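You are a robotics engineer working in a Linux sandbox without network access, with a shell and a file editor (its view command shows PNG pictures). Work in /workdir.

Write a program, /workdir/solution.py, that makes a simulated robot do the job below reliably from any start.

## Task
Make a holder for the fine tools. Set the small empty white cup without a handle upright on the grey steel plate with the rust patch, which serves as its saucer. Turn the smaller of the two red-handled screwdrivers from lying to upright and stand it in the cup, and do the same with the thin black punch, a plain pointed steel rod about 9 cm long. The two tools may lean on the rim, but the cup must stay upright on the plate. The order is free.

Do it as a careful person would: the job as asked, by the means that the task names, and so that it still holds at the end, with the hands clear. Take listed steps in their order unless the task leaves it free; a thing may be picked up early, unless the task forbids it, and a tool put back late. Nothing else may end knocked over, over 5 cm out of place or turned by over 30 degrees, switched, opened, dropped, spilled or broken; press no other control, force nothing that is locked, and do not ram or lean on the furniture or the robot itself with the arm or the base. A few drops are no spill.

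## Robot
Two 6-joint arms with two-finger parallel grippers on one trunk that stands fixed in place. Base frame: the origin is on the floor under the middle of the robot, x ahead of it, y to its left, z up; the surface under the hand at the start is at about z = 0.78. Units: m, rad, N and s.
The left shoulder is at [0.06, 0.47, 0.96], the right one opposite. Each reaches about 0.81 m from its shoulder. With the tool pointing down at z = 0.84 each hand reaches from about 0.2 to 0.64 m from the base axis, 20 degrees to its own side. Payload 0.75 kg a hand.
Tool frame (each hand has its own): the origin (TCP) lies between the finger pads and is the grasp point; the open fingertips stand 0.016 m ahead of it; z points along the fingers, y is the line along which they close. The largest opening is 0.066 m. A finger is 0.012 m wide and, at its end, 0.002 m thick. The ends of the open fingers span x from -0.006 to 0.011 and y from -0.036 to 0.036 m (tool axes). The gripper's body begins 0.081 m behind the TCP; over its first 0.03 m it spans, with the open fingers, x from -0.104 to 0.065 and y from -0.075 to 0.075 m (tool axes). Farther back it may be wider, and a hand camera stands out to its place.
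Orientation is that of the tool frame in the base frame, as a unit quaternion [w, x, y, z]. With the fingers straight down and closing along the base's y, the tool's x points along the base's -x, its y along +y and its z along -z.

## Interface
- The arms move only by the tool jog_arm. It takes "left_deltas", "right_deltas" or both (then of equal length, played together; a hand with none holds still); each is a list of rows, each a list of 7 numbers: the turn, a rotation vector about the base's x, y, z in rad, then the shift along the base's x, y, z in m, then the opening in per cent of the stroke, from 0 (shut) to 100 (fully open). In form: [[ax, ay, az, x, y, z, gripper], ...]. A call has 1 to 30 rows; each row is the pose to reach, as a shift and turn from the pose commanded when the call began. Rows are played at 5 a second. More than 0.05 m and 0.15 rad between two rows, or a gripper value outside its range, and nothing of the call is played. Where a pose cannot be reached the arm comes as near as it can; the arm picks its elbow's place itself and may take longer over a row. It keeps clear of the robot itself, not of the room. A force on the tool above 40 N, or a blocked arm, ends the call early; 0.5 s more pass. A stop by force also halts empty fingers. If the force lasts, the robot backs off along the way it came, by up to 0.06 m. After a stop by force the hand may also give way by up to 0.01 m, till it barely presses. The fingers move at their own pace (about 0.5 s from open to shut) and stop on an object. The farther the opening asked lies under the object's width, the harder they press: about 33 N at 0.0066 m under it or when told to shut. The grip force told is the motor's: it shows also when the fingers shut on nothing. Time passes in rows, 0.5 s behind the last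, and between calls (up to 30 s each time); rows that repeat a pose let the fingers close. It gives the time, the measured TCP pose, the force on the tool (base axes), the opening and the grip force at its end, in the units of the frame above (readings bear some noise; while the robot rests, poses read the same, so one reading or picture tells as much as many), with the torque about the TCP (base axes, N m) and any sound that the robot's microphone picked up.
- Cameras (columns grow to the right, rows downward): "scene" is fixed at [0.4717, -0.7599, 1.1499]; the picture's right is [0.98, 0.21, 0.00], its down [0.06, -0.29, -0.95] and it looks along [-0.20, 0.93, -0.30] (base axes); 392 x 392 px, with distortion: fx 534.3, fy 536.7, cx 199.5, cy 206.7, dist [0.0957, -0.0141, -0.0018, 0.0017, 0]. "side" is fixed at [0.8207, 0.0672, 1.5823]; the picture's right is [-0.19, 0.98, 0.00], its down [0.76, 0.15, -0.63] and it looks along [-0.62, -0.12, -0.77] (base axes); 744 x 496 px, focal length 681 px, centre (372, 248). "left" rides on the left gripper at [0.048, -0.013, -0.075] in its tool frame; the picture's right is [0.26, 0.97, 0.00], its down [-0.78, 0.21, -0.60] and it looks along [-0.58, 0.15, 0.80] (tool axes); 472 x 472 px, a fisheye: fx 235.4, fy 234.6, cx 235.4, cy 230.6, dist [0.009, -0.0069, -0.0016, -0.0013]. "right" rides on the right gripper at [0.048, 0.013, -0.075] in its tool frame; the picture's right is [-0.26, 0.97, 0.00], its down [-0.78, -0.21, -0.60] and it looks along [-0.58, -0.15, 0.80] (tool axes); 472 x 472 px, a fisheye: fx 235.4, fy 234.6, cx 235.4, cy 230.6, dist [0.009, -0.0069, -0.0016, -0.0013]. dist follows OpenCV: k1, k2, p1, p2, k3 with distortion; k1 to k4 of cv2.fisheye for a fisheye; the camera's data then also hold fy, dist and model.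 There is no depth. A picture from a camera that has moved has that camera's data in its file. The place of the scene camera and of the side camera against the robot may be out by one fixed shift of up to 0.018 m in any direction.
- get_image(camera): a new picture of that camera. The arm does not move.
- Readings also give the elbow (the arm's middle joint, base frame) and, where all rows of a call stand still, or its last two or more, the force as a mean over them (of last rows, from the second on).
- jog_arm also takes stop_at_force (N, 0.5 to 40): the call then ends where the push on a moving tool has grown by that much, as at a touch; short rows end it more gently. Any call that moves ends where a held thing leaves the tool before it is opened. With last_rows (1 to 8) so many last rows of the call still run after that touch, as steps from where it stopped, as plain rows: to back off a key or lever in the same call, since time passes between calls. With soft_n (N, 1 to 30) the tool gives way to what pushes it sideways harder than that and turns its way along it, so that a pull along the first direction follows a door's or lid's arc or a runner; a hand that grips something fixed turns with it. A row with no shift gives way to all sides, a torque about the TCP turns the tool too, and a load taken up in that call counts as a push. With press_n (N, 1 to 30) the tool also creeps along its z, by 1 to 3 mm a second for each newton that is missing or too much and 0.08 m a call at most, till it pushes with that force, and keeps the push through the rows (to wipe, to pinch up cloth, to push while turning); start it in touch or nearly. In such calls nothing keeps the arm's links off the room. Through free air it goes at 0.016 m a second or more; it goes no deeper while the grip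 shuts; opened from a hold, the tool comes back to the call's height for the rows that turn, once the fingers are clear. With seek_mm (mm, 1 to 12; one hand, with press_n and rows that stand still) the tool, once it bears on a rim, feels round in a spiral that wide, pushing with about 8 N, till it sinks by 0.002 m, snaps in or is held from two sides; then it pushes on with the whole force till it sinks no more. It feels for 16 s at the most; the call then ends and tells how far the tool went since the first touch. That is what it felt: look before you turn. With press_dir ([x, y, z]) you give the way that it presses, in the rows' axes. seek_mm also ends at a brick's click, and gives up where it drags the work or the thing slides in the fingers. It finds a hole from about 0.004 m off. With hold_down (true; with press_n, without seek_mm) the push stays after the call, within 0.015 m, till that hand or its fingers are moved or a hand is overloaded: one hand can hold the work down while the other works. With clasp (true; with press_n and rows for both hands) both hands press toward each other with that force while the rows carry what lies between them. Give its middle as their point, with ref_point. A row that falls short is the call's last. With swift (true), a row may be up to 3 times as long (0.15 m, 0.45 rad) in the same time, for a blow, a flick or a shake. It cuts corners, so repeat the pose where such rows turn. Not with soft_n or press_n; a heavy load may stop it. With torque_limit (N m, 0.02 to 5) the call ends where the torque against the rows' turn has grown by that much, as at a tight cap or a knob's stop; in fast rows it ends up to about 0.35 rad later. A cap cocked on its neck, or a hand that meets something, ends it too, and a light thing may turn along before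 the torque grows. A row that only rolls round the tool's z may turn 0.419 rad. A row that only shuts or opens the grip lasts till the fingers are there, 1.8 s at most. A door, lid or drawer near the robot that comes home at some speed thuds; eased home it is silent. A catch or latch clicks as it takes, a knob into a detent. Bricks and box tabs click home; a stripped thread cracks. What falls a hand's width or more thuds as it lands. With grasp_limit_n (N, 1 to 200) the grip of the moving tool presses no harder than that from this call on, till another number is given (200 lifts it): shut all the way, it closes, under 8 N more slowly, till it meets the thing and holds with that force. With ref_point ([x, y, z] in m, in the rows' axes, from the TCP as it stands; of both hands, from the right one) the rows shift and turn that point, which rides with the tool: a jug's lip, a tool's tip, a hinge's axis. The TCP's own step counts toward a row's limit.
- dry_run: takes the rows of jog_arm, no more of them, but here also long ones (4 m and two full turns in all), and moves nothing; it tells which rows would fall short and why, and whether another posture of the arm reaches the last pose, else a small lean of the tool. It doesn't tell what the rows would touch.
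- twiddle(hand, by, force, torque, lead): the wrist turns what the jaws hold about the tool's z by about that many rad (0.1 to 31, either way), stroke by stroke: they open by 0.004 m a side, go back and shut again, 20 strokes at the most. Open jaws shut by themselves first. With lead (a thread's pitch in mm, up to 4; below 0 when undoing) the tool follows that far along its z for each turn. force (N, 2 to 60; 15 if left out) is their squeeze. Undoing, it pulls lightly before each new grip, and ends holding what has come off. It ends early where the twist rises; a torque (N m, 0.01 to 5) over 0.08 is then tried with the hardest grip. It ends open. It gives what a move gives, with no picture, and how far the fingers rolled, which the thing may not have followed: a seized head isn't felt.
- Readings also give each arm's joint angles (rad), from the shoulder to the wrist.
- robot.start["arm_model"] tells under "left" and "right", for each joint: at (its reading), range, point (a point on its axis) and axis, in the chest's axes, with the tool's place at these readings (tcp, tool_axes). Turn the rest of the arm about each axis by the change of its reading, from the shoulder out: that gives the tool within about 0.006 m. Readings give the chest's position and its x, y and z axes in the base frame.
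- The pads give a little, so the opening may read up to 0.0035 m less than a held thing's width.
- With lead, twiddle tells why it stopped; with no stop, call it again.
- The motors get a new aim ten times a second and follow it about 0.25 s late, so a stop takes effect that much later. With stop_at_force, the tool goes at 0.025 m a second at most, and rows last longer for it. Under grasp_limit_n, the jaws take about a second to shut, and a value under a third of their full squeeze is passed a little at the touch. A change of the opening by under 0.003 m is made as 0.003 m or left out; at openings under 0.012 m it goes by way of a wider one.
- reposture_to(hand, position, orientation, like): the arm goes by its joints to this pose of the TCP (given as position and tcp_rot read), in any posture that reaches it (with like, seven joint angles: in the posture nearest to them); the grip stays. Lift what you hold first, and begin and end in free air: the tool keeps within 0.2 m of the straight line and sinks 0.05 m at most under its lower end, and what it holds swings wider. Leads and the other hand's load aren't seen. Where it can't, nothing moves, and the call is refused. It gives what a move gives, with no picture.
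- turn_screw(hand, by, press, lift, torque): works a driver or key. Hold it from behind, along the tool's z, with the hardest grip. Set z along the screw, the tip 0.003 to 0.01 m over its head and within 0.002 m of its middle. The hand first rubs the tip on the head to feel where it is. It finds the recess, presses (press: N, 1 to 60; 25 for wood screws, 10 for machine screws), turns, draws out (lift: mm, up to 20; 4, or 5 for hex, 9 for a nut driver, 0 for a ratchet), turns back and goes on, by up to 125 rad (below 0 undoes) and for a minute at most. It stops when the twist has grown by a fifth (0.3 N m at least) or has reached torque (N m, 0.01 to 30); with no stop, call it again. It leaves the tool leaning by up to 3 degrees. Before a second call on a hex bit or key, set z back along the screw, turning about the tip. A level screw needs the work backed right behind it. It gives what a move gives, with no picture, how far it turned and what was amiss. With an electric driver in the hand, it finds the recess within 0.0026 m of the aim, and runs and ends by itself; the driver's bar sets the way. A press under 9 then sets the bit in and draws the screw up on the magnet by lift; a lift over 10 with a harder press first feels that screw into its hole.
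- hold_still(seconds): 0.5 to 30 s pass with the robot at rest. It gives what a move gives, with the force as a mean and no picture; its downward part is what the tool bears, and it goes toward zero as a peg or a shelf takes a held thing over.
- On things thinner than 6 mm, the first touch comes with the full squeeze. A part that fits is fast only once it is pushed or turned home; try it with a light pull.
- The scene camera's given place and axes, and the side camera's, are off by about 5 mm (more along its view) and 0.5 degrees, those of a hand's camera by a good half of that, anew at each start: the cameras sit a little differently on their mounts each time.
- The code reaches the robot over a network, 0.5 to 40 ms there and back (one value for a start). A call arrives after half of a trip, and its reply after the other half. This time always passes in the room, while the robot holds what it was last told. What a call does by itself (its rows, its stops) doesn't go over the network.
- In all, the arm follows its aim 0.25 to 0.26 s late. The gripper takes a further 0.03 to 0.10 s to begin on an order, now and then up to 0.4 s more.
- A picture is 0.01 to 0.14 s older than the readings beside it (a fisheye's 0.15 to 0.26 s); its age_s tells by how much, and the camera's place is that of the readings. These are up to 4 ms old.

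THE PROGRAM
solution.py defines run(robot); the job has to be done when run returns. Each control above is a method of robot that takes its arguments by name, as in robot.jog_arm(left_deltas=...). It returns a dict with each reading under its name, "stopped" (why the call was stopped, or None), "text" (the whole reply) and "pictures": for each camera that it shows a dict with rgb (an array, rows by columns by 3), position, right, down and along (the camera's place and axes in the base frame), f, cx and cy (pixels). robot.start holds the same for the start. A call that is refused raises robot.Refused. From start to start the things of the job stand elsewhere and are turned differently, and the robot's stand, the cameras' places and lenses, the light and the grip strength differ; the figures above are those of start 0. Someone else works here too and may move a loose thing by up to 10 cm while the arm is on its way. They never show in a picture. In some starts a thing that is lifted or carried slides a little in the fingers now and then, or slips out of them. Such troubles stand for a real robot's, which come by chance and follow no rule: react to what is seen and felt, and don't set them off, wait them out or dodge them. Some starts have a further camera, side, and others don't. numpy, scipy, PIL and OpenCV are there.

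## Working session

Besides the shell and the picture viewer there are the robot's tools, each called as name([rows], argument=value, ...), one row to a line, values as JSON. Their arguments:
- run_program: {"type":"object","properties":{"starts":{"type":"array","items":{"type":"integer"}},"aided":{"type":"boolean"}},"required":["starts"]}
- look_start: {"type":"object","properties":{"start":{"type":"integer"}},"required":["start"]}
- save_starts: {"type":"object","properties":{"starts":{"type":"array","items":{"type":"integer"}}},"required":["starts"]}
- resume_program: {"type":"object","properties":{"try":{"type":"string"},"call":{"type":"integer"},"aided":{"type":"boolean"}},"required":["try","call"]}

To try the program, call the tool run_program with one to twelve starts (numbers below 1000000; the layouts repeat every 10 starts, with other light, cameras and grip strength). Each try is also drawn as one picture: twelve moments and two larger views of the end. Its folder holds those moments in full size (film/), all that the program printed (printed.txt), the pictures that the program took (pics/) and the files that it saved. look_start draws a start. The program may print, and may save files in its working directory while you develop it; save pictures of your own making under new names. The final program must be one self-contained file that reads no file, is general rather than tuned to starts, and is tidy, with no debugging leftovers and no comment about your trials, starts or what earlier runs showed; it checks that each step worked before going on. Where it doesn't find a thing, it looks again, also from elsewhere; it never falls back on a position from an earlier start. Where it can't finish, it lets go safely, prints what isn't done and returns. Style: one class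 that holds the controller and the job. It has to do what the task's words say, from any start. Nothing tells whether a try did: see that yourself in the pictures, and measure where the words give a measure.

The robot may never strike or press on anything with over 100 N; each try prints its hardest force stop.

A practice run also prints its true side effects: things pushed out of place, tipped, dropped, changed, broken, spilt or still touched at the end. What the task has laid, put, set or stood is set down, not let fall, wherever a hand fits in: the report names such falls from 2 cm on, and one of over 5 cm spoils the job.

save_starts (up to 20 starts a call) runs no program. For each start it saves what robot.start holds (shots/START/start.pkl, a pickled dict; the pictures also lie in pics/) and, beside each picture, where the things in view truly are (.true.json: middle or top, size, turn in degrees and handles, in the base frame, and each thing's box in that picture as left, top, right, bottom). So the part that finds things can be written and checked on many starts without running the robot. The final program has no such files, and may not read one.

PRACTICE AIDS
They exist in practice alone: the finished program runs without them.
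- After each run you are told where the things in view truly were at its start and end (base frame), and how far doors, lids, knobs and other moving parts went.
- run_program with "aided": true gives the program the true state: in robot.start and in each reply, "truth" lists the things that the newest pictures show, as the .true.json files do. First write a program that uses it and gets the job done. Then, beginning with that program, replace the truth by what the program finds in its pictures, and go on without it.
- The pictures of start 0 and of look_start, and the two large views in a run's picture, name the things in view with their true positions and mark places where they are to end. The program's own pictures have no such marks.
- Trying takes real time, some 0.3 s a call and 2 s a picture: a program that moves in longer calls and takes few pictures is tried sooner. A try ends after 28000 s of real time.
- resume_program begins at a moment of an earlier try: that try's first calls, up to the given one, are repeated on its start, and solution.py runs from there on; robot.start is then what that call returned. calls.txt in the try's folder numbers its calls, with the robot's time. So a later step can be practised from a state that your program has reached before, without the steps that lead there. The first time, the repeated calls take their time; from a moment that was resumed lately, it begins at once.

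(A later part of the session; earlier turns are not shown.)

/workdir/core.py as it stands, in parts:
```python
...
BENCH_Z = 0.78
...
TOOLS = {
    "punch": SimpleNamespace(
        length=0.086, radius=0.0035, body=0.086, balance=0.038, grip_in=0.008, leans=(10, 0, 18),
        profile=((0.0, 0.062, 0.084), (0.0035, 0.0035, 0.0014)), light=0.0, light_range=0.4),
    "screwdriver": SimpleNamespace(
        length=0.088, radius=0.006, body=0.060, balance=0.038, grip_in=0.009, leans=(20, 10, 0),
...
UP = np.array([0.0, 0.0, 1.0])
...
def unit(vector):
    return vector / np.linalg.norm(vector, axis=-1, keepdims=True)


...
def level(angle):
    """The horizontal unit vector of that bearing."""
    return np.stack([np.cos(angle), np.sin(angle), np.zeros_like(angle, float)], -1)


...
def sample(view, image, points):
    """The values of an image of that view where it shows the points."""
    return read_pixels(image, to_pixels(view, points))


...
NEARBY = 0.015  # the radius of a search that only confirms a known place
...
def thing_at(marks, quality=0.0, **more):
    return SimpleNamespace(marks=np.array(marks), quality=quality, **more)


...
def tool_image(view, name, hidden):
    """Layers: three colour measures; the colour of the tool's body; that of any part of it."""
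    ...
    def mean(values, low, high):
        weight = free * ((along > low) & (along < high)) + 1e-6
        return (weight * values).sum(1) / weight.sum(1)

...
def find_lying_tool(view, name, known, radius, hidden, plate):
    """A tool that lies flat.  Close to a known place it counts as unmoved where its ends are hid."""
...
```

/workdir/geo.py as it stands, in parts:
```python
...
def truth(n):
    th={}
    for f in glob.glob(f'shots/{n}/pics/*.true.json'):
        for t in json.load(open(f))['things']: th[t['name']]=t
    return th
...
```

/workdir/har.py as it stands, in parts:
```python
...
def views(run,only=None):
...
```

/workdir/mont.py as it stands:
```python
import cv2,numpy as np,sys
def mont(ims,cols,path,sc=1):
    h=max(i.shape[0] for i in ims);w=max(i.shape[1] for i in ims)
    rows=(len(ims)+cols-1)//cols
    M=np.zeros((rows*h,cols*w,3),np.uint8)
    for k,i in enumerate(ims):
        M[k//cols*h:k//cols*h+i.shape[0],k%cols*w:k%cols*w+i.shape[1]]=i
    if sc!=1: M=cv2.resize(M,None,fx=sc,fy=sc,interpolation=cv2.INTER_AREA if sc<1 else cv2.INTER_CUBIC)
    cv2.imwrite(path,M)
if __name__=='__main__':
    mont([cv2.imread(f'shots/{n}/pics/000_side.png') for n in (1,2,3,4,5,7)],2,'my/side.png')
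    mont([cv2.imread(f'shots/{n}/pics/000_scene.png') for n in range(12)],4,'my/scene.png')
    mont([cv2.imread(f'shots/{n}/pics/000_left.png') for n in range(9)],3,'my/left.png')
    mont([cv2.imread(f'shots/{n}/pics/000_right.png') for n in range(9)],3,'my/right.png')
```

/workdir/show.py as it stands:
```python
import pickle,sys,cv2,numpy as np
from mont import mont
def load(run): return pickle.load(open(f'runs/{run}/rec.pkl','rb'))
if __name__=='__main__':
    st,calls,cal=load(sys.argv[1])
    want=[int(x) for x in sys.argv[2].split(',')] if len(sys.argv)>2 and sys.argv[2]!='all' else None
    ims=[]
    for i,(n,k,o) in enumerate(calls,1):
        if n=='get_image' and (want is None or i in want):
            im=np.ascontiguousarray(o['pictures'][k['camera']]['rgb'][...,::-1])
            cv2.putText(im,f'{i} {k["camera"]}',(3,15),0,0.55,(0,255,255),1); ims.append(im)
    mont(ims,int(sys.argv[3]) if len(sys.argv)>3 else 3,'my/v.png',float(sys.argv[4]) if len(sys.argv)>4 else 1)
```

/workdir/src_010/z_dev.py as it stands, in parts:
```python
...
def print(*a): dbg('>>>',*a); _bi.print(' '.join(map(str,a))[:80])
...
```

```bash
cd /workdir && grep -n -E "survey|'punch'|>>>|look \(|approach|touch_down|grip" runs/010_start3/dbg.txt | cut -c1-210 | head -120
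```

```text
3:3 look ('left',) ties 0 dz 0.0 op 0.066
5:5 look ('left',) ties 0 dz 0.0 op 0.066
7:7 look ('left',) ties 0 dz 0.0 op 0.066
9:9 look ('left',) ties 0 dz 0.0 op 0.066
12:12 look ('right',) ties 0 dz 0.0 op 0.066
14:14 look ('right',) ties 0 dz 0.0 op 0.066
16:16 look ('right',) ties 0 dz 0.0 op 0.066
18:18 look ('right',) ties 0 dz 0.0 op 0.066
35:      find_lying_tool ['punch', 0.0] (0.6, [[0.6642, 0.4258, 0.7835], [0.6758, 0.3406, 0.7835]])
36:      find_lying_tool ['punch', 0.0] (0.53, [[0.4502, 0.4513, 0.7835], [0.5108, 0.3904, 0.7835]])
37:      find_lying_tool ['punch', 0.0] (0.49, [[0.4821, 0.1124, 0.7835], [0.4092, 0.158, 0.7835]])
38:      find_lying_tool ['punch', 0.0] (0.72, [[0.3984, 0.1955, 0.7835], [0.4316, 0.2749, 0.7835]])
39:      find_lying_tool ['punch', 0.0] (0.0, [[0.2353, -0.1309, 0.7835], [0.2827, -0.0591, 0.7835]])
40:      find_lying_tool ['punch', 0.0] (0.62, [[0.4063, 0.1595, 0.7835], [0.4803, 0.1159, 0.7835]])
41:      find_lying_tool ['punch', 0.0] (0.67, [[0.4808, 0.1154, 0.7835], [0.4066, 0.159, 0.7835]])
42:      find_lying_tool ['punch', 0.0] (0.73, [[0.4013, 0.2036, 0.7835], [0.4324, 0.2838, 0.7835]])
51:18 survey 45 0.275 [-1.4  0.1 -1.5  4.5  0.2 -4.7] [ 0.5  0.2 -1.9 -2.9  1.8  0.9] {'cup': ([0.351, -0.241, 0.815], 0.97), 'plate': ([0.462, -0.103, 0.788], 0.94), 'screwdriver': ([0.394, 0.257, 0.786], 0.95
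53:20 look ('right',) ties 48 dz 7.1 op 0.066
60:20 inspect ['cup', 'punch', 'screwdriver']
62:22 look ('right',) ties 51 dz 5.5 op 0.066
67:25 look ('right',) ties 54 dz 4.3 op 0.066
71:25 approach cup ('right', 12, 15) 0.7151
73:27 look ('right',) ties 57 dz 4.5 op 0.066
77:28 grip ('right', 0.0) 0.0516 32.4
79:30 look ('right',) ties 60 dz 4.7 op 0.0516
83:33 look ('right',) ties 63 dz 4.8 op 0.0516
90:35 grip ('right', 0.066) 0.0656 0.0
92:39 look ('right',) ties 66 dz 4.3 op 0.0656
99:39 inspect ['punch', 'screwdriver']
101:41 look ('right',) ties 69 dz 4.1 op 0.0656
103:43 look ('right',) ties 72 dz 4.0 op 0.0656
105:45 look ('right',) ties 75 dz 4.0 op 0.0656
107:47 look ('right',) ties 78 dz 4.1 op 0.0656
108:      find_lying_tool ['punch', 0.0] (0.22, [[0.5895, -0.217, 0.7835], [0.5869, -0.303, 0.7835]])
109:      find_lying_tool ['punch', 0.0] (0.67, [[0.4073, 0.1588, 0.7835], [0.4808, 0.114, 0.7835]])
110:      find_lying_tool ['punch', 0.0] (0.64, [[0.4812, 0.1135, 0.7835], [0.4074, 0.1575, 0.7835]])
111:      find_lying_tool ['punch', 0.0] (0.74, [[0.4003, 0.2013, 0.7835], [0.4325, 0.2811, 0.7835]])
114:50 look ('left',) ties 81 dz 4.2 op 0.066
116:52 look ('left',) ties 84 dz 4.3 op 0.066
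118:54 look ('left',) ties 87 dz 4.4 op 0.066
120:56 look ('left',) ties 90 dz 4.3 op 0.066
121:      find_lying_tool ['punch', 0.0] (0.46, [[0.2724, 0.0765, 0.7835], [0.278, 0.1623, 0.7835]])
122:      find_lying_tool ['punch', 0.0] (0.45, [[0.3956, 0.1855, 0.7835], [0.4313, 0.2638, 0.7835]])
123:      find_lying_tool ['punch', 0.0] (0.5, [[0.4649, 0.0761, 0.7835], [0.5128, 0.1475, 0.7835]])
124:      find_lying_tool ['punch', 0.0] (0.72, [[0.3983, 0.1938, 0.7835], [0.4327, 0.2726, 0.7835]])
125:      find_lying_tool ['punch', 0.0] (-0.06, [[0.411, -0.0361, 0.7915], [0.4338, -0.119, 0.7915]])
126:      find_lying_tool ['punch', 0.0] (0.67, [[0.4069, 0.1588, 0.7835], [0.4806, 0.1145, 0.7835]])
127:      find_lying_tool ['punch', 0.0] (0.64, [[0.4803, 0.1137, 0.7835], [0.4067, 0.1583, 0.7835]])
128:      find_lying_tool ['punch', 0.0] (0.74, [[0.4001, 0.2014, 0.7835], [0.4323, 0.2811, 0.7835]])
129:      find_lying_tool ['punch', 0.0] (0.46, [[0.2724, 0.0765, 0.7835], [0.278, 0.1623, 0.7835]])
130:      find_lying_tool ['punch', 0.0] (0.45, [[0.3956, 0.1855, 0.7835], [0.4313, 0.2638, 0.7835]])
131:      find_lying_tool ['punch', 0.0] (0.5, [[0.4649, 0.0761, 0.7835], [0.5128, 0.1475, 0.7835]])
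132:      find_lying_tool ['punch', 0.0] (0.72, [[0.3983, 0.1938, 0.7835], [0.4327, 0.2726, 0.7835]])
134:58 look ('left',) ties 93 dz 4.3 op 0.066
135:      find_lying_tool ['punch', 0.015] (0.1, [[0.4032, 0.1917, 0.7835], [0.4347, 0.2717, 0.7835]])
136:      find_lying_tool ['punch', 0.15] (0.37, [[0.395, 0.1772, 0.7835], [0.4244, 0.258, 0.7835]])
139:60 look ('left',) ties 96 dz 4.3 op 0.066
140:      find_lying_tool ['punch', 0.015] (0.17, [[0.3976, 0.193, 0.7835], [0.4309, 0.2723, 0.7835]])
141:      find_lying_tool ['punch', 0.15] (0.61, [[0.4818, 0.106, 0.7835], [0.4162, 0.1616, 0.7835]])
144:63 look ('left',) ties 99 dz 3.9 op 0.066
145:      find_lying_tool ['punch', 0.015] (0.3, [[0.3949, 0.1959, 0.7835], [0.4296, 0.2746, 0.7835]])
146:      find_lying_tool ['punch', 0.15] (0.4, [[0.3938, 0.1867, 0.7835], [0.4252, 0.2667, 0.7835]])
149:65 look ('left',) ties 102 dz 4.0 op 0.066
151:67 look ('left',) ties 105 dz 4.0 op 0.066
153:69 look ('left',) ties 108 dz 4.1 op 0.066
155:71 look ('left',) ties 111 dz 4.1 op 0.066
156:      find_lying_tool ['punch', 0.0] (0.34, [[0.5151, 0.3837, 0.7835], [0.4483, 0.4377, 0.7835]])
157:      find_lying_tool ['punch', 0.0] (0.49, [[0.3922, 0.1853, 0.7835], [0.4232, 0.2655, 0.7835]])
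158:      find_lying_tool ['punch', 0.0] (0.46, [[0.5074, 0.1441, 0.7835], [0.459, 0.0729, 0.7835]])
159:      find_lying_tool ['punch', 0.0] (0.78, [[0.3958, 0.196, 0.7835], [0.4296, 0.2751, 0.7835]])
161:73 look ('left',) ties 114 dz 3.9 op 0.066
162:      find_lying_tool ['punch', 0.015] (0.25, [[0.3952, 0.1888, 0.7835], [0.4342, 0.2654, 0.7835]])
163:      find_lying_tool ['punch', 0.15] (0.54, [[0.4836, 0.1099, 0.7835], [0.4103, 0.1549, 0.7835]])
167:76 look ('right',) ties 117 dz 2.9 op 0.0656
168:      find_lying_tool ['punch', 0.015] (0.64, [[0.3946, 0.2017, 0.7835], [0.4275, 0.2812, 0.7835]])
169:      find_lying_tool ['punch', 0.15] (0.61, [[0.4798, 0.1123, 0.7835], [0.4055, 0.1556, 0.7835]])
173:79 look ('left',) ties 120 dz 2.3 op 0.066
174:      find_lying_tool ['punch', 0.015] (-0.22, [[0.3992, 0.1946, 0.7835], [0.4307, 0.2746, 0.7835]])
175:      find_lying_tool ['punch', 0.15] (0.73, [[0.4111, 0.1614, 0.7835], [0.4781, 0.1075, 0.7835]])
177:>>> stand_tool: no clear view of the punch
180:82 look ('right',) ties 123 dz 2.0 op 0.0656
187:82 inspect ['punch', 'screwdriver']
189:84 look ('right',) ties 126 dz 1.9 op 0.0656
191:86 look ('right',) ties 129 dz 1.9 op 0.0656
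193:88 look ('right',) ties 132 dz 1.9 op 0.0656
195:90 look ('right',) ties 135 dz 2.0 op 0.0656
196:      find_lying_tool ['punch', 0.0] (-0.11, [[0.2599, -0.1748, 0.7835], [0.2571, -0.2608, 0.7835]])
197:      find_lying_tool ['punch', 0.0] (0.67, [[0.4049, 0.1594, 0.7835], [0.4785, 0.1149, 0.7835]])
198:      find_lying_tool ['punch', 0.0] (0.65, [[0.4778, 0.113, 0.7835], [0.4049, 0.1586, 0.7835]])
199:      find_lying_tool ['punch', 0.0] (0.54, [[0.276, 0.1532, 0.7835], [0.269, 0.0674, 0.7835]])
202:93 look ('left',) ties 138 dz 2.0 op 0.066
204:95 look ('left',) ties 141 dz 2.0 op 0.066
206:97 look ('left',) ties 144 dz 2.0 op 0.066
208:99 look ('left',) ties 147 dz 2.0 op 0.066
209:      find_lying_tool ['punch', 0.0] (0.48, [[0.2722, 0.0765, 0.7835], [0.2772, 0.1623, 0.7835]])
210:      find_lying_tool ['punch', 0.0] (0.37, [[0.5842, 0.2541, 0.7835], [0.5026, 0.2271, 0.7835]])
211:      find_lying_tool ['punch', 0.0] (0.51, [[0.4615, 0.0769, 0.7835], [0.5111, 0.1472, 0.7835]])
212:      find_lying_tool ['punch', 0.0] (0.61, [[0.4252, 0.147, 0.7835], [0.4965, 0.0989, 0.7835]])
213:      find_lying_tool ['punch', 0.0] (-0.11, [[0.2599, -0.1748, 0.7835], [0.2571, -0.2608, 0.7835]])
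214:      find_lying_tool ['punch', 0.0] (0.67, [[0.4049, 0.1594, 0.7835], [0.4785, 0.1149, 0.7835]])
215:      find_lying_tool ['punch', 0.0] (0.66, [[0.4778, 0.113, 0.7835], [0.4049, 0.1586, 0.7835]])
216:      find_lying_tool ['punch', 0.0] (0.54, [[0.2759, 0.1532, 0.7835], [0.269, 0.0674, 0.7835]])
217:      find_lying_tool ['punch', 0.0] (0.48, [[0.2722, 0.0765, 0.7835], [0.2772, 0.1623, 0.7835]])
218:      find_lying_tool ['punch', 0.0] (0.37, [[0.5842, 0.2541, 0.7835], [0.5026, 0.2271, 0.7835]])
219:      find_lying_tool ['punch', 0.0] (0.51, [[0.4615, 0.0769, 0.7835], [0.5111, 0.1472, 0.7835]])
220:      find_lying_tool ['punch', 0.0] (0.61, [[0.4252, 0.147, 0.7835], [0.4965, 0.0989, 0.7835]])
222:101 look ('left',) ties 150 dz 2.0 op 0.066
223:      find_lying_tool ['punch', 0.015] (0.37, [[0.4244, 0.1457, 0.7835], [0.4977, 0.1008, 0.7835]])
224:      find_lying_tool ['punch', 0.15] (0.35, [[0.4811, 0.2158, 0.7835], [0.401, 0.1845, 0.7835]])
227:103 look ('left',) ties 153 dz 2.1 op 0.066
228:      find_lying_tool ['punch', 0.015] (0.42, [[0.4282, 0.1506, 0.7835], [0.4944, 0.0956, 0.7835]])
229:      find_lying_tool ['punch', 0.15] (0.43, [[0.4842, 0.1047, 0.7835], [0.4175, 0.159, 0.7835]])
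232:105 look ('left',) ties 156 dz 1.7 op 0.066
233:      find_lying_tool ['punch', 0.015] (0.5, [[0.4239, 0.1449, 0.7835], [0.4989, 0.1028, 0.7835]])
234:      find_lying_tool ['punch', 0.15] (0.49, [[0.4896, 0.1041, 0.7835], [0.4176, 0.1511, 0.7835]])
237:107 look ('left',) ties 159 dz 1.7 op 0.066
239:109 look ('left',) ties 162 dz 1.7 op 0.066
241:111 look ('left',) ties 165 dz 1.7 op 0.066
243:113 look ('left',) ties 168 dz 1.8 op 0.066
244:      find_lying_tool ['punch', 0.0] (0.46, [[0.2704, 0.0755, 0.7835], [0.2762, 0.1613, 0.7835]])
```

```bash
cd /workdir && cat show2.py; cat har.py; cat t16.py
```

```text
import sys,cv2,numpy as np
from show import load
from mont import mont
# usage: show2.py cols scale run:ids run:ids ...
ims=[]
for a in sys.argv[3:]:
    run,ids=a.split(':'); st,calls,cal=load(run)
    for i in map(int,ids.split(',')):
        n,k,o=calls[i-1]
        im=np.ascontiguousarray(o['pictures'][k['camera']]['rgb'][...,::-1])
        cv2.putText(im,f'{run[-7:]} {i} {k["camera"]}',(3,465),0,0.6,(0,255,255),1); ims.append(im)
mont(ims,int(sys.argv[1]),'my/v.png',float(sys.argv[2]))
import pickle,numpy as np,cv2,glob,time,os
from core import *
from mont import mont
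np.set_printoptions(precision=4,suppress=True,linewidth=200)
NAMES={'cup':'soap cup','plate':'steel plate','punch':'centre punch','screwdriver':'small screwdriver'}
def views(run,only=None):
    st,calls,cal=pickle.load(open(f'runs/{run}/rec.pkl','rb'))
    rd=st; out=[]; tr={t['name']:t for t in st.get('truth',[])}
    for i,(n,k,o) in enumerate(calls,1):
        for t in o.get('truth',[]): tr[t['name']]=t
        if n=='jog_arm': rd=o
        if n!='get_image' or k['camera'] not in HANDS or (only and i not in only): continue
        v=make_view(o['pictures'][k['camera']],k['camera'],rd)
        v.position,v.axes=camera_pose(v,cal); v.call=i; v.run=run
        v.truth={a:tr[b] for a,b in NAMES.items() if b in tr}; v.shown={a for a,b in NAMES.items() if b in [t['name'] for t in o.get('truth',[])]}
        p,R=corrected(v.hand,v.q,hand_errors(cal,v.hand)[0],*forward(v.hand,v.q)); v.tcp=p-cal[-1]*UP; v.tool=R
        out.append(v)
    return out
def draw(v,pts,col=(0,255,255),im=None,sc=1):
    if im is None:
        im=np.ascontiguousarray(v.rgb[...,::-1])
        if sc!=1: im=cv2.resize(im,None,fx=sc,fy=sc,interpolation=cv2.INTER_CUBIC)
    for u in to_pixels(v,np.reshape(pts,(-1,3))): cv2.circle(im,tuple(np.round((u+0.5)*sc-0.5).astype(int)),0 if sc==1 else 1,col,-1)
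    return im

def front(run):
    return float([l for l in open(f'runs/{run}/dbg.txt') if ' survey ' in l][0].split()[3])+0.003
# true/false qualities of lying tools over all views before they are taken; false = best fit with the true one hidden
from har import *
import sys
from multiprocessing import Pool
def one(run):
    out=[]
    V=[v for v in views(run) if v.call<=18]
    for v in V:
        for name in TOOLS:
            if name not in v.truth: continue
            tr=np.array(v.truth[name]['centre'])
            f=find_lying_tool(v,name,None,0.0,[],None)
            if f is None: continue
            ok=gap(f.marks.mean(0),tr)<0.02
            out.append((name,ok,f.quality,run,v.call,f.marks.mean(0)[:2].round(2).tolist()))
            if ok:
                f=find_lying_tool(v,name,None,0.0,[tube(f.marks,0.012)],None)
                if f: out.append((name,False,f.quality,run,v.call,f.marks.mean(0)[:2].round(2).tolist()))
    return out
if __name__=='__main__':
    cv2.setNumThreads(1)
    R=sum(Pool(2).map(one,[r for r in sorted(os.listdir('runs')) if r.startswith(tuple(sys.argv[1:]))]),[])
    for name in TOOLS:
        T=np.array([r[2] for r in R if r[0]==name and r[1]]); F=sorted([r for r in R if r[0]==name and not r[1]],key=lambda r:-r[2])
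        print(name,'true n',len(T),np.percentile(T,[5,25,50,75,95]).round(2)); print('  false',[(round(float(r[2]),2),r[3][-7:],r[4],r[5]) for r in F[:7]])
```

```bash
cd /workdir && python3 show2.py 4 0.9 010_start3:3,5,7,9,14,16,18,50 && grep -n -E ">>>|approach|touch_down|grip|update punch" runs/010_start3/dbg.txt | cut -c1-210 | sed -n 8,90p
```

```text
170:76 update punch inf truth [0.271, 0.111, 0.783]
176:79 update punch inf truth [0.271, 0.111, 0.783]
177:>>> stand_tool: no clear view of the punch
225:101 update punch inf truth [0.271, 0.111, 0.783]
230:103 update punch inf truth [0.271, 0.111, 0.783]
235:105 update punch inf truth [0.271, 0.111, 0.783]
273:124 update punch inf truth [0.271, 0.111, 0.783]
279:127 update punch inf truth [0.271, 0.111, 0.783]
284:130 update punch inf truth [0.271, 0.111, 0.783]
285:>>> stand_tool: no clear view of the punch
329:>>> stand_tool: the punch was not found
373:>>> stand_tool: the punch was not found
421:193 update punch 0.0913 truth [0.271, 0.111, 0.783]
426:195 update punch 0.0008 truth [0.271, 0.111, 0.783]
431:197 update punch 0.0011 truth [0.271, 0.111, 0.783]
436:200 update punch 0.0004 truth [0.271, 0.111, 0.783]
437:200 approach punch ('left', 1, 10) 1.8307
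441:204 touch_down left [0.276 0.15  0.797] err [-0.6 -0.2 -0.8] [ 0.2 -0.2 -0.2] F [0.1, -0.4, -7.4] t 576.3
442:205 grip ('left', 0.0) 0.0056 32.6
446:206 update punch inf truth [0.271, 0.111, 0.784]
447:207 grip ('left', 0.021) 0.0216 0.1
448:>>> stand_tool: the fingers did not close on the butt of the punch
464:214 update punch 0.0004 truth [0.271, 0.11, 0.783]
469:217 update punch 0.0004 truth [0.271, 0.11, 0.783]
471:218 approach punch ('left', 1, 10) 1.8219
475:222 touch_down left [0.275 0.15  0.797] err [-0.7  0.  -0.8] [ 0.  -0.1 -0.1] F [-0.3, -0.4, -6.3] t 619.5
476:223 grip ('left', 0.0) 0.0056 32.4
480:224 update punch inf truth [0.27, 0.11, 0.784]
481:225 grip ('left', 0.021) 0.0216 0.0
482:>>> stand_tool: the fingers did not close on the butt of the punch
498:232 update punch 0.0007 truth [0.271, 0.109, 0.783]
503:235 update punch 0.001 truth [0.271, 0.109, 0.783]
507:238 approach punch ('left', 1, 10) 1.8194
511:242 touch_down left [0.275 0.149 0.797] err [-0.3 -0.2 -0.7] [-0.1 -0.   0.2] F [3.7, -4.1, -5.9] t 664.6
512:243 grip ('left', 0.0) 0.0056 33.0
516:244 update punch inf truth [0.27, 0.109, 0.784]
517:245 grip ('left', 0.021) 0.0214 0.0
518:>>> stand_tool: the fingers did not close on the butt of the punch
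534:252 update punch 0.0013 truth [0.27, 0.108, 0.783]
539:255 update punch inf truth [0.27, 0.108, 0.783]
544:258 update punch 0.0018 truth [0.27, 0.108, 0.783]
549:260 update punch 0.0012 truth [0.27, 0.108, 0.783]
554:263 update punch inf truth [0.27, 0.108, 0.783]
559:266 update punch 0.0013 truth [0.27, 0.108, 0.783]
564:268 update punch 0.0014 truth [0.27, 0.108, 0.783]
569:271 update punch inf truth [0.27, 0.108, 0.783]
574:274 update punch 0.0011 truth [0.27, 0.108, 0.783]
579:276 update punch 0.0011 truth [0.27, 0.108, 0.783]
584:279 update punch inf truth [0.27, 0.108, 0.783]
589:282 update punch 0.0011 truth [0.27, 0.108, 0.783]
594:284 update punch 0.0018 truth [0.27, 0.108, 0.783]
599:287 update punch 0.001 truth [0.27, 0.108, 0.783]
600:287 approach punch ('left', 1, 10) 1.8228
605:292 touch_down left [0.273 0.148 0.797] err [-0.4  0.5 -0.6] [-0.1 -0.1 -0.1] F [0.4, -1.8, -5.8] t 792.0
606:293 grip ('left', 0.0) 0.0056 33.6
610:294 update punch inf truth [0.268, 0.107, 0.784]
611:295 grip ('left', 0.021) 0.0214 0.0
612:>>> stand_tool: the fingers did not close on the butt of the punch
628:302 update punch inf truth [0.268, 0.107, 0.783]
633:304 update punch 0.0015 truth [0.268, 0.107, 0.783]
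638:306 update punch inf truth [0.268, 0.107, 0.783]
643:308 update punch 0.0002 truth [0.268, 0.107, 0.783]
648:310 update punch inf truth [0.268, 0.107, 0.783]
653:312 update punch 0.0003 truth [0.268, 0.107, 0.783]
658:314 update punch inf truth [0.268, 0.107, 0.783]
663:316 update punch 0.0004 truth [0.268, 0.107, 0.783]
668:318 update punch inf truth [0.268, 0.107, 0.783]
673:320 update punch 0.0004 truth [0.268, 0.107, 0.783]
674:>>> stand_tool: the punch did not stay in view
690:327 update punch inf truth [0.268, 0.107, 0.783]
695:329 update punch 0.0004 truth [0.268, 0.107, 0.783]
700:331 update punch inf truth [0.268, 0.107, 0.783]
705:333 update punch 0.0002 truth [0.268, 0.107, 0.783]
710:335 update punch inf truth [0.268, 0.107, 0.783]
715:337 update punch 0.0004 truth [0.268, 0.107, 0.783]
720:339 update punch inf truth [0.268, 0.107, 0.783]
725:341 update punch 0.0007 truth [0.268, 0.107, 0.783]
730:343 update punch inf truth [0.268, 0.107, 0.783]
735:345 update punch 0.0007 truth [0.268, 0.107, 0.783]
736:>>> stand_tool: the punch did not stay in view
758:355 approach screwdriver ('left', 1, 20) 1.5091
762:359 touch_down left [0.367 0.225 0.797] err [ 0.2  0.6 -0.9] [ 0.1 -0.3  0.1] F [2.7, -3.8, -3.6] t 1012.8
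763:360 grip ('left', 0.0) 0.0104 33.2
```

View /workdir/my/v.png

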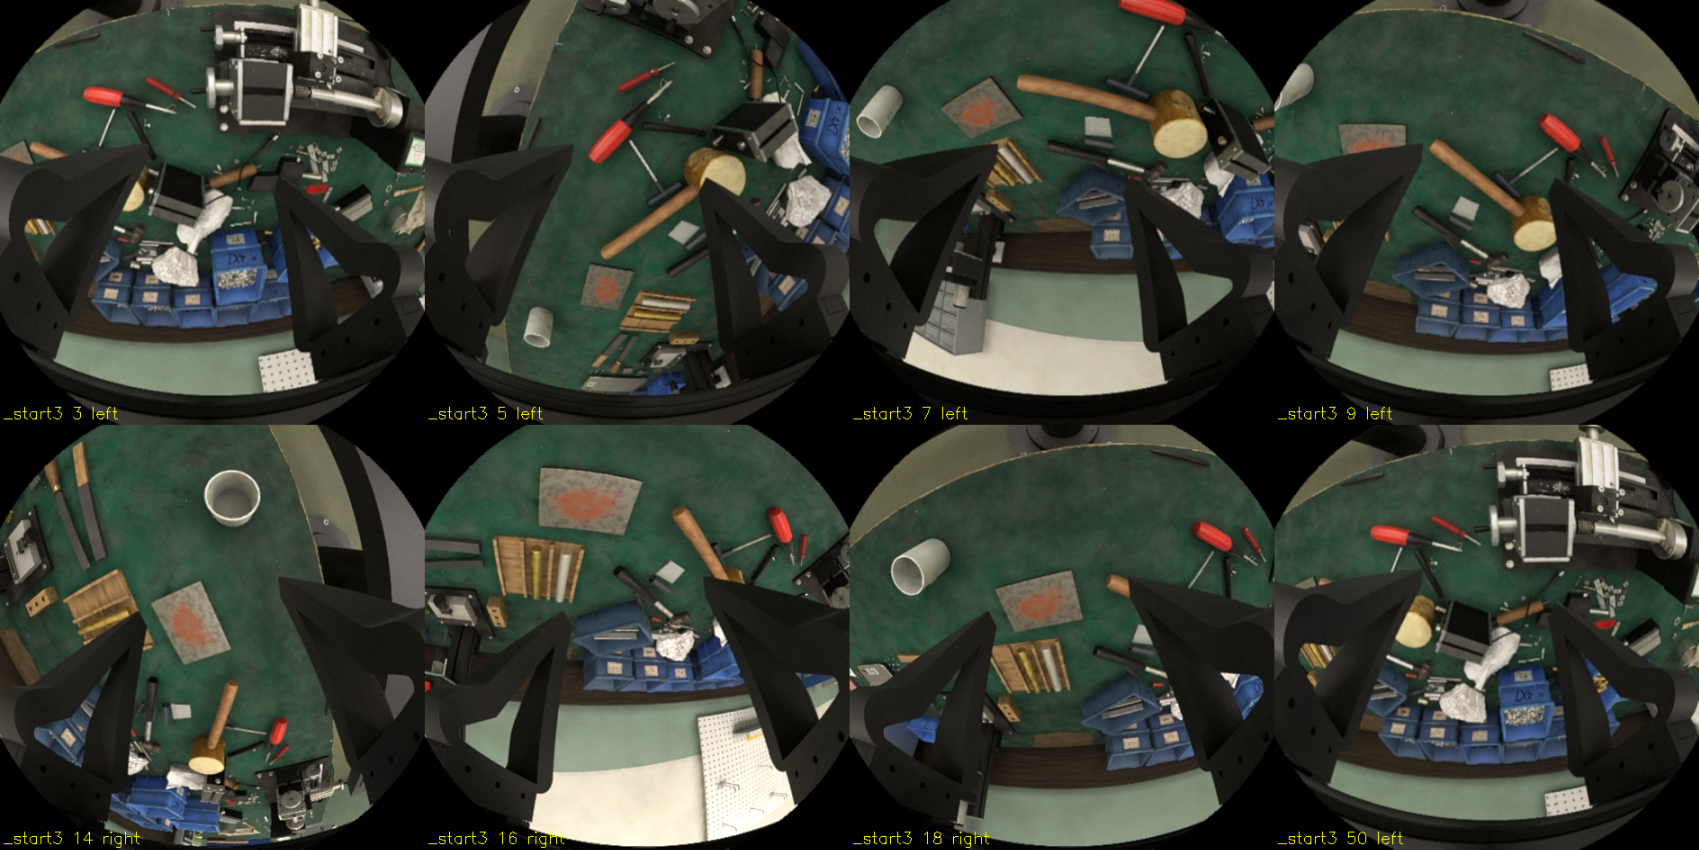

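```bash
cd /workdir && grep -E -B3 "update punch" runs/010_start3/dbg.txt | grep -E "find_lying|update" | sed -n 37,80p | cut -c1-120; python3 show2.py 4 0.9 010_start3:195,197,200,206,255,258,302,304
```

```text
      find_lying_tool ['punch', 0.015] (0.86, [[0.2674, 0.074, 0.7835], [0.2771, 0.1595, 0.7835]])
      find_lying_tool ['punch', 0.15] (0.95, [[0.2762, 0.1543, 0.7835], [0.267, 0.0688, 0.7835]])
193 update punch 0.0913 truth [0.271, 0.111, 0.783]
      find_lying_tool ['punch', 0.015] (0.91, [[0.2754, 0.1543, 0.7835], [0.2675, 0.0687, 0.7835]])
      find_lying_tool ['punch', 0.15] (0.91, [[0.2755, 0.1547, 0.7835], [0.2675, 0.0691, 0.7835]])
195 update punch 0.0008 truth [0.271, 0.111, 0.783]
      find_lying_tool ['punch', 0.015] (0.8, [[0.2764, 0.1549, 0.7835], [0.2676, 0.0693, 0.7835]])
      find_lying_tool ['punch', 0.15] (0.81, [[0.2765, 0.1567, 0.7835], [0.2679, 0.0711, 0.7835]])
197 update punch 0.0011 truth [0.271, 0.111, 0.783]
      find_lying_tool ['punch', 0.015] (0.75, [[0.2763, 0.1549, 0.7835], [0.268, 0.0693, 0.7835]])
      find_lying_tool ['punch', 0.15] (0.71, [[0.2687, 0.073, 0.7835], [0.2766, 0.1586, 0.7835]])
200 update punch 0.0004 truth [0.271, 0.111, 0.783]
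      find_lying_tool ['punch', 0.015] (0.66, [[0.2746, 0.1551, 0.7835], [0.2678, 0.0693, 0.7835]])
      find_lying_tool ['punch', 0.15] (0.58, [[0.2716, 0.1417, 0.7835], [0.2688, 0.0557, 0.7835]])
206 update punch inf truth [0.271, 0.111, 0.784]
      find_lying_tool ['punch', 0.015] (0.81, [[0.2759, 0.1549, 0.7835], [0.2676, 0.0693, 0.7835]])
      find_lying_tool ['punch', 0.15] (0.81, [[0.276, 0.1551, 0.7835], [0.2676, 0.0695, 0.7835]])
214 update punch 0.0004 truth [0.271, 0.11, 0.783]
      find_lying_tool ['punch', 0.015] (0.74, [[0.2758, 0.1553, 0.7835], [0.2675, 0.0697, 0.7835]])
      find_lying_tool ['punch', 0.15] (0.71, [[0.268, 0.0719, 0.7835], [0.276, 0.1575, 0.7835]])
217 update punch 0.0004 truth [0.271, 0.11, 0.783]
      find_lying_tool ['punch', 0.015] (0.65, [[0.2738, 0.1555, 0.7835], [0.2678, 0.0697, 0.7835]])
      find_lying_tool ['punch', 0.15] (0.59, [[0.2721, 0.1417, 0.7835], [0.2686, 0.0557, 0.7835]])
224 update punch inf truth [0.27, 0.11, 0.784]
      find_lying_tool ['punch', 0.015] (0.81, [[0.2755, 0.1547, 0.7835], [0.2678, 0.0691, 0.7835]])
      find_lying_tool ['punch', 0.15] (0.82, [[0.2755, 0.1543, 0.7835], [0.2678, 0.0687, 0.7835]])
232 update punch 0.0007 truth [0.271, 0.109, 0.783]
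      find_lying_tool ['punch', 0.015] (0.76, [[0.2753, 0.1538, 0.7835], [0.2676, 0.0681, 0.7835]])
      find_lying_tool ['punch', 0.15] (0.72, [[0.2733, 0.1452, 0.7835], [0.2687, 0.0594, 0.7835]])
235 update punch 0.001 truth [0.271, 0.109, 0.783]
      find_lying_tool ['punch', 0.015] (0.6, [[0.2737, 0.1535, 0.7835], [0.2675, 0.0678, 0.7835]])
      find_lying_tool ['punch', 0.15] (0.54, [[0.2681, 0.07, 0.7835], [0.2723, 0.1559, 0.7835]])
244 update punch inf truth [0.27, 0.109, 0.784]
      find_lying_tool ['punch', 0.015] (0.74, [[0.274, 0.1539, 0.7835], [0.2679, 0.0681, 0.7835]])
      find_lying_tool ['punch', 0.15] (0.75, [[0.2686, 0.0723, 0.7835], [0.2734, 0.1581, 0.7835]])
252 update punch 0.0013 truth [0.27, 0.108, 0.783]
      find_lying_tool ['punch', 0.015] (0.69, [[0.2739, 0.1539, 0.7835], [0.2675, 0.0681, 0.7835]])
      find_lying_tool ['punch', 0.15] (0.7, [[0.2681, 0.0706, 0.7835], [0.2733, 0.1564, 0.7835]])
255 update punch inf truth [0.27, 0.108, 0.783]
      find_lying_tool ['punch', 0.015] (0.94, [[0.2742, 0.1533, 0.7835], [0.2662, 0.0676, 0.7835]])
      find_lying_tool ['punch', 0.15] (0.94, [[0.2742, 0.1526, 0.7835], [0.2662, 0.067, 0.7835]])
258 update punch 0.0018 truth [0.27, 0.108, 0.783]
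      find_lying_tool ['punch', 0.015] (0.76, [[0.2737, 0.1533, 0.7835], [0.2673, 0.0675, 0.7835]])
      find_lying_tool ['punch', 0.15] (0.77, [[0.2736, 0.1538, 0.7835], [0.2674, 0.068, 0.7835]])
```

View /workdir/my/v.png

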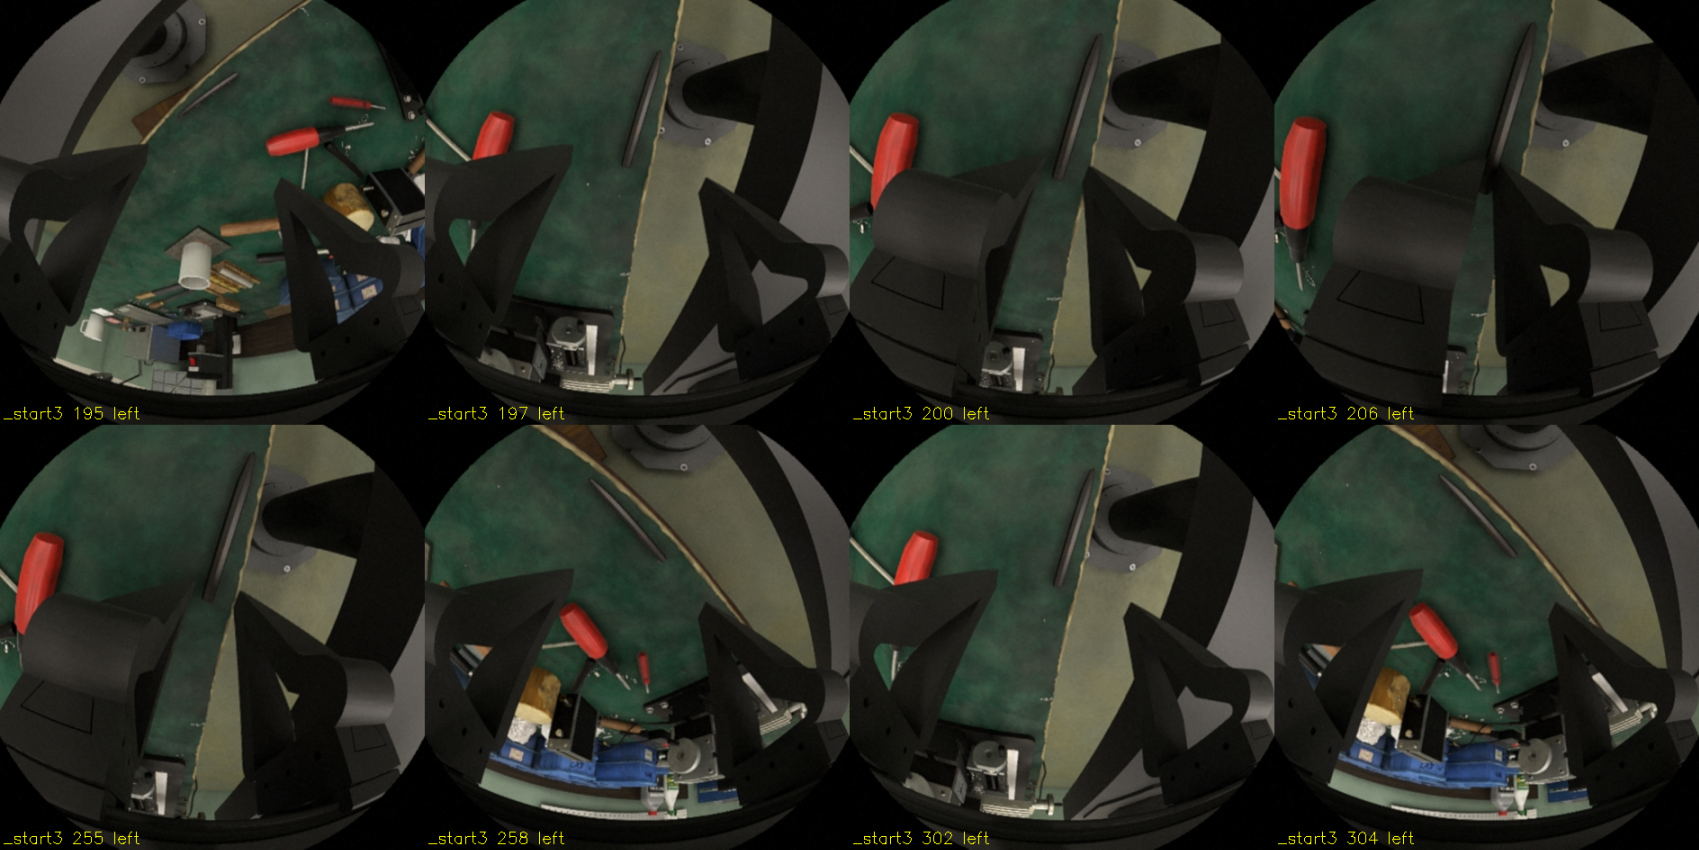

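```bash
cd /workdir && cat > t26.py <<'E'
# zoom of a lying tool as ortho strips: rgb, body layer, found layer + components
from har import *
import sys
name=sys.argv[1]; rows=[]
for a in sys.argv[2:]:
    run,ids=a.split(':')
    for v in views(run,list(map(int,ids.split(',')))):
        t=v.truth[name]; c=np.array(t['centre']); kind=TOOLS[name]
        best=None
        for s in (0,180):
            way=level(np.radians(t['turned_deg'] if 'turned_deg' in t else t['turn'])+np.radians(s))
            k=thing_at([c-way*kind.length/2,c+way*kind.length/2]); k.marks[:,2]=BENCH_Z+kind.radius
            f=find_lying_tool(v,name,k,0.02,[],None) or find_lying_tool(v,name,k,NEARBY,[],None)
            if best is None or f.quality>best.quality: best=f
        f=best; way=unit(f.marks[1]-f.marks[0]); side=np.cross(UP,way)
        al=np.arange(-0.015,0.1,0.0003); ac=np.arange(-0.014,0.014,0.0003)
        P=f.marks[0]+al[None,:,None]*way+ac[:,None,None]*side
        im=tool_image(v,name,())
        rgb=sample(v,v.rgb,P)[...,::-1].astype(float); rgb=np.clip(rgb*2.2,0,255)
        S=sample(v,im,P)
        g=lambda x: np.dstack([np.clip(x,0,1)*255]*3)
        row=np.hstack([rgb,g(S[...,3]*(0.3+0.7*S[...,5])),g(0.5+S[...,0]*0.15),g(0.5+S[...,2]*0.4/2)]).astype(np.uint8).copy()
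        cv2.putText(row,f'{run[-7:]} {v.call} q={f.quality:.2f}',(3,12),0,0.45,(0,255,255),1); rows.append(row)
        mid=S[len(ac)//2,80:240].mean(0); fl=S[[len(ac)//2-27,len(ac)//2+27],80:240].mean(1)
        print(run,v.call,round(float(f.quality),2),'spine g,w,l',(mid[:3]*[.15,.15,.4]).round(2),'flanks',(fl[:,:3]*[.15,.15,.4]).round(2).tolist())
cv2.imwrite('my/v.png',np.vstack(rows))
E
python3 - <<'E'
import pickle
st,c,cal=pickle.load(open('/workdir/runs/010_start3/rec.pkl','rb'))
print([t for t in st['truth'] if 'punch' in t['name']])
E
```

```text
[{'name': 'centre punch', 'centre': [0.271, 0.111, 0.783], 'size': [0.086, 0.007, 0.007], 'yaw': 84.0, 'tilt': 0, 'foot_top_z': [0.78, 0.787]}]
```

```bash
cd /workdir && sed -i "s/t\['turned_deg'\] if 'turned_deg' in t else t\['turn'\]/t['yaw']/" t26.py && python3 t26.py punch 010_start3:3,9,18,56,195,197,200,206,255,258
```

```text
010_start3 3 0.33 spine g,w,l [0.04 0.15 0.1 ] flanks [[0.19, 0.19, 0.1], [0.2, 0.2, -0.04]]
010_start3 9 0.56 spine g,w,l [-0.04  0.14 -0.19] flanks [[0.22, 0.2, -0.15], [0.15, 0.19, 0.04]]
010_start3 18 0.15 spine g,w,l [-0.04  0.15 -0.35] flanks [[0.22, 0.19, -0.08], [0.15, 0.19, 0.06]]
010_start3 56 0.62 spine g,w,l [-0.05  0.14 -0.16] flanks [[0.23, 0.2, -0.16], [0.16, 0.21, 0.05]]
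010_start3 195 0.91 spine g,w,l [-0.06  0.09  0.42] flanks [[0.21, 0.2, -0.01], [0.26, 0.22, -0.2]]
010_start3 197 0.81 spine g,w,l [-0.08  0.13 -0.01] flanks [[0.19, 0.19, -0.04], [0.22, 0.21, -0.14]]
010_start3 200 0.71 spine g,w,l [-0.07  0.14 -0.1 ] flanks [[0.22, 0.2, -0.04], [0.18, 0.19, 0.02]]
010_start3 206 0.59 spine g,w,l [-0.06  0.13  0.11] flanks [[0.19, 0.19, -0.12], [0.17, 0.19, 0.04]]
010_start3 255 0.7 spine g,w,l [-0.06  0.15 -0.08] flanks [[0.21, 0.2, -0.03], [0.17, 0.19, 0.03]]
010_start3 258 0.94 spine g,w,l [-0.07  0.1   0.33] flanks [[0.23, 0.21, -0.05], [0.29, 0.23, -0.16]]
```

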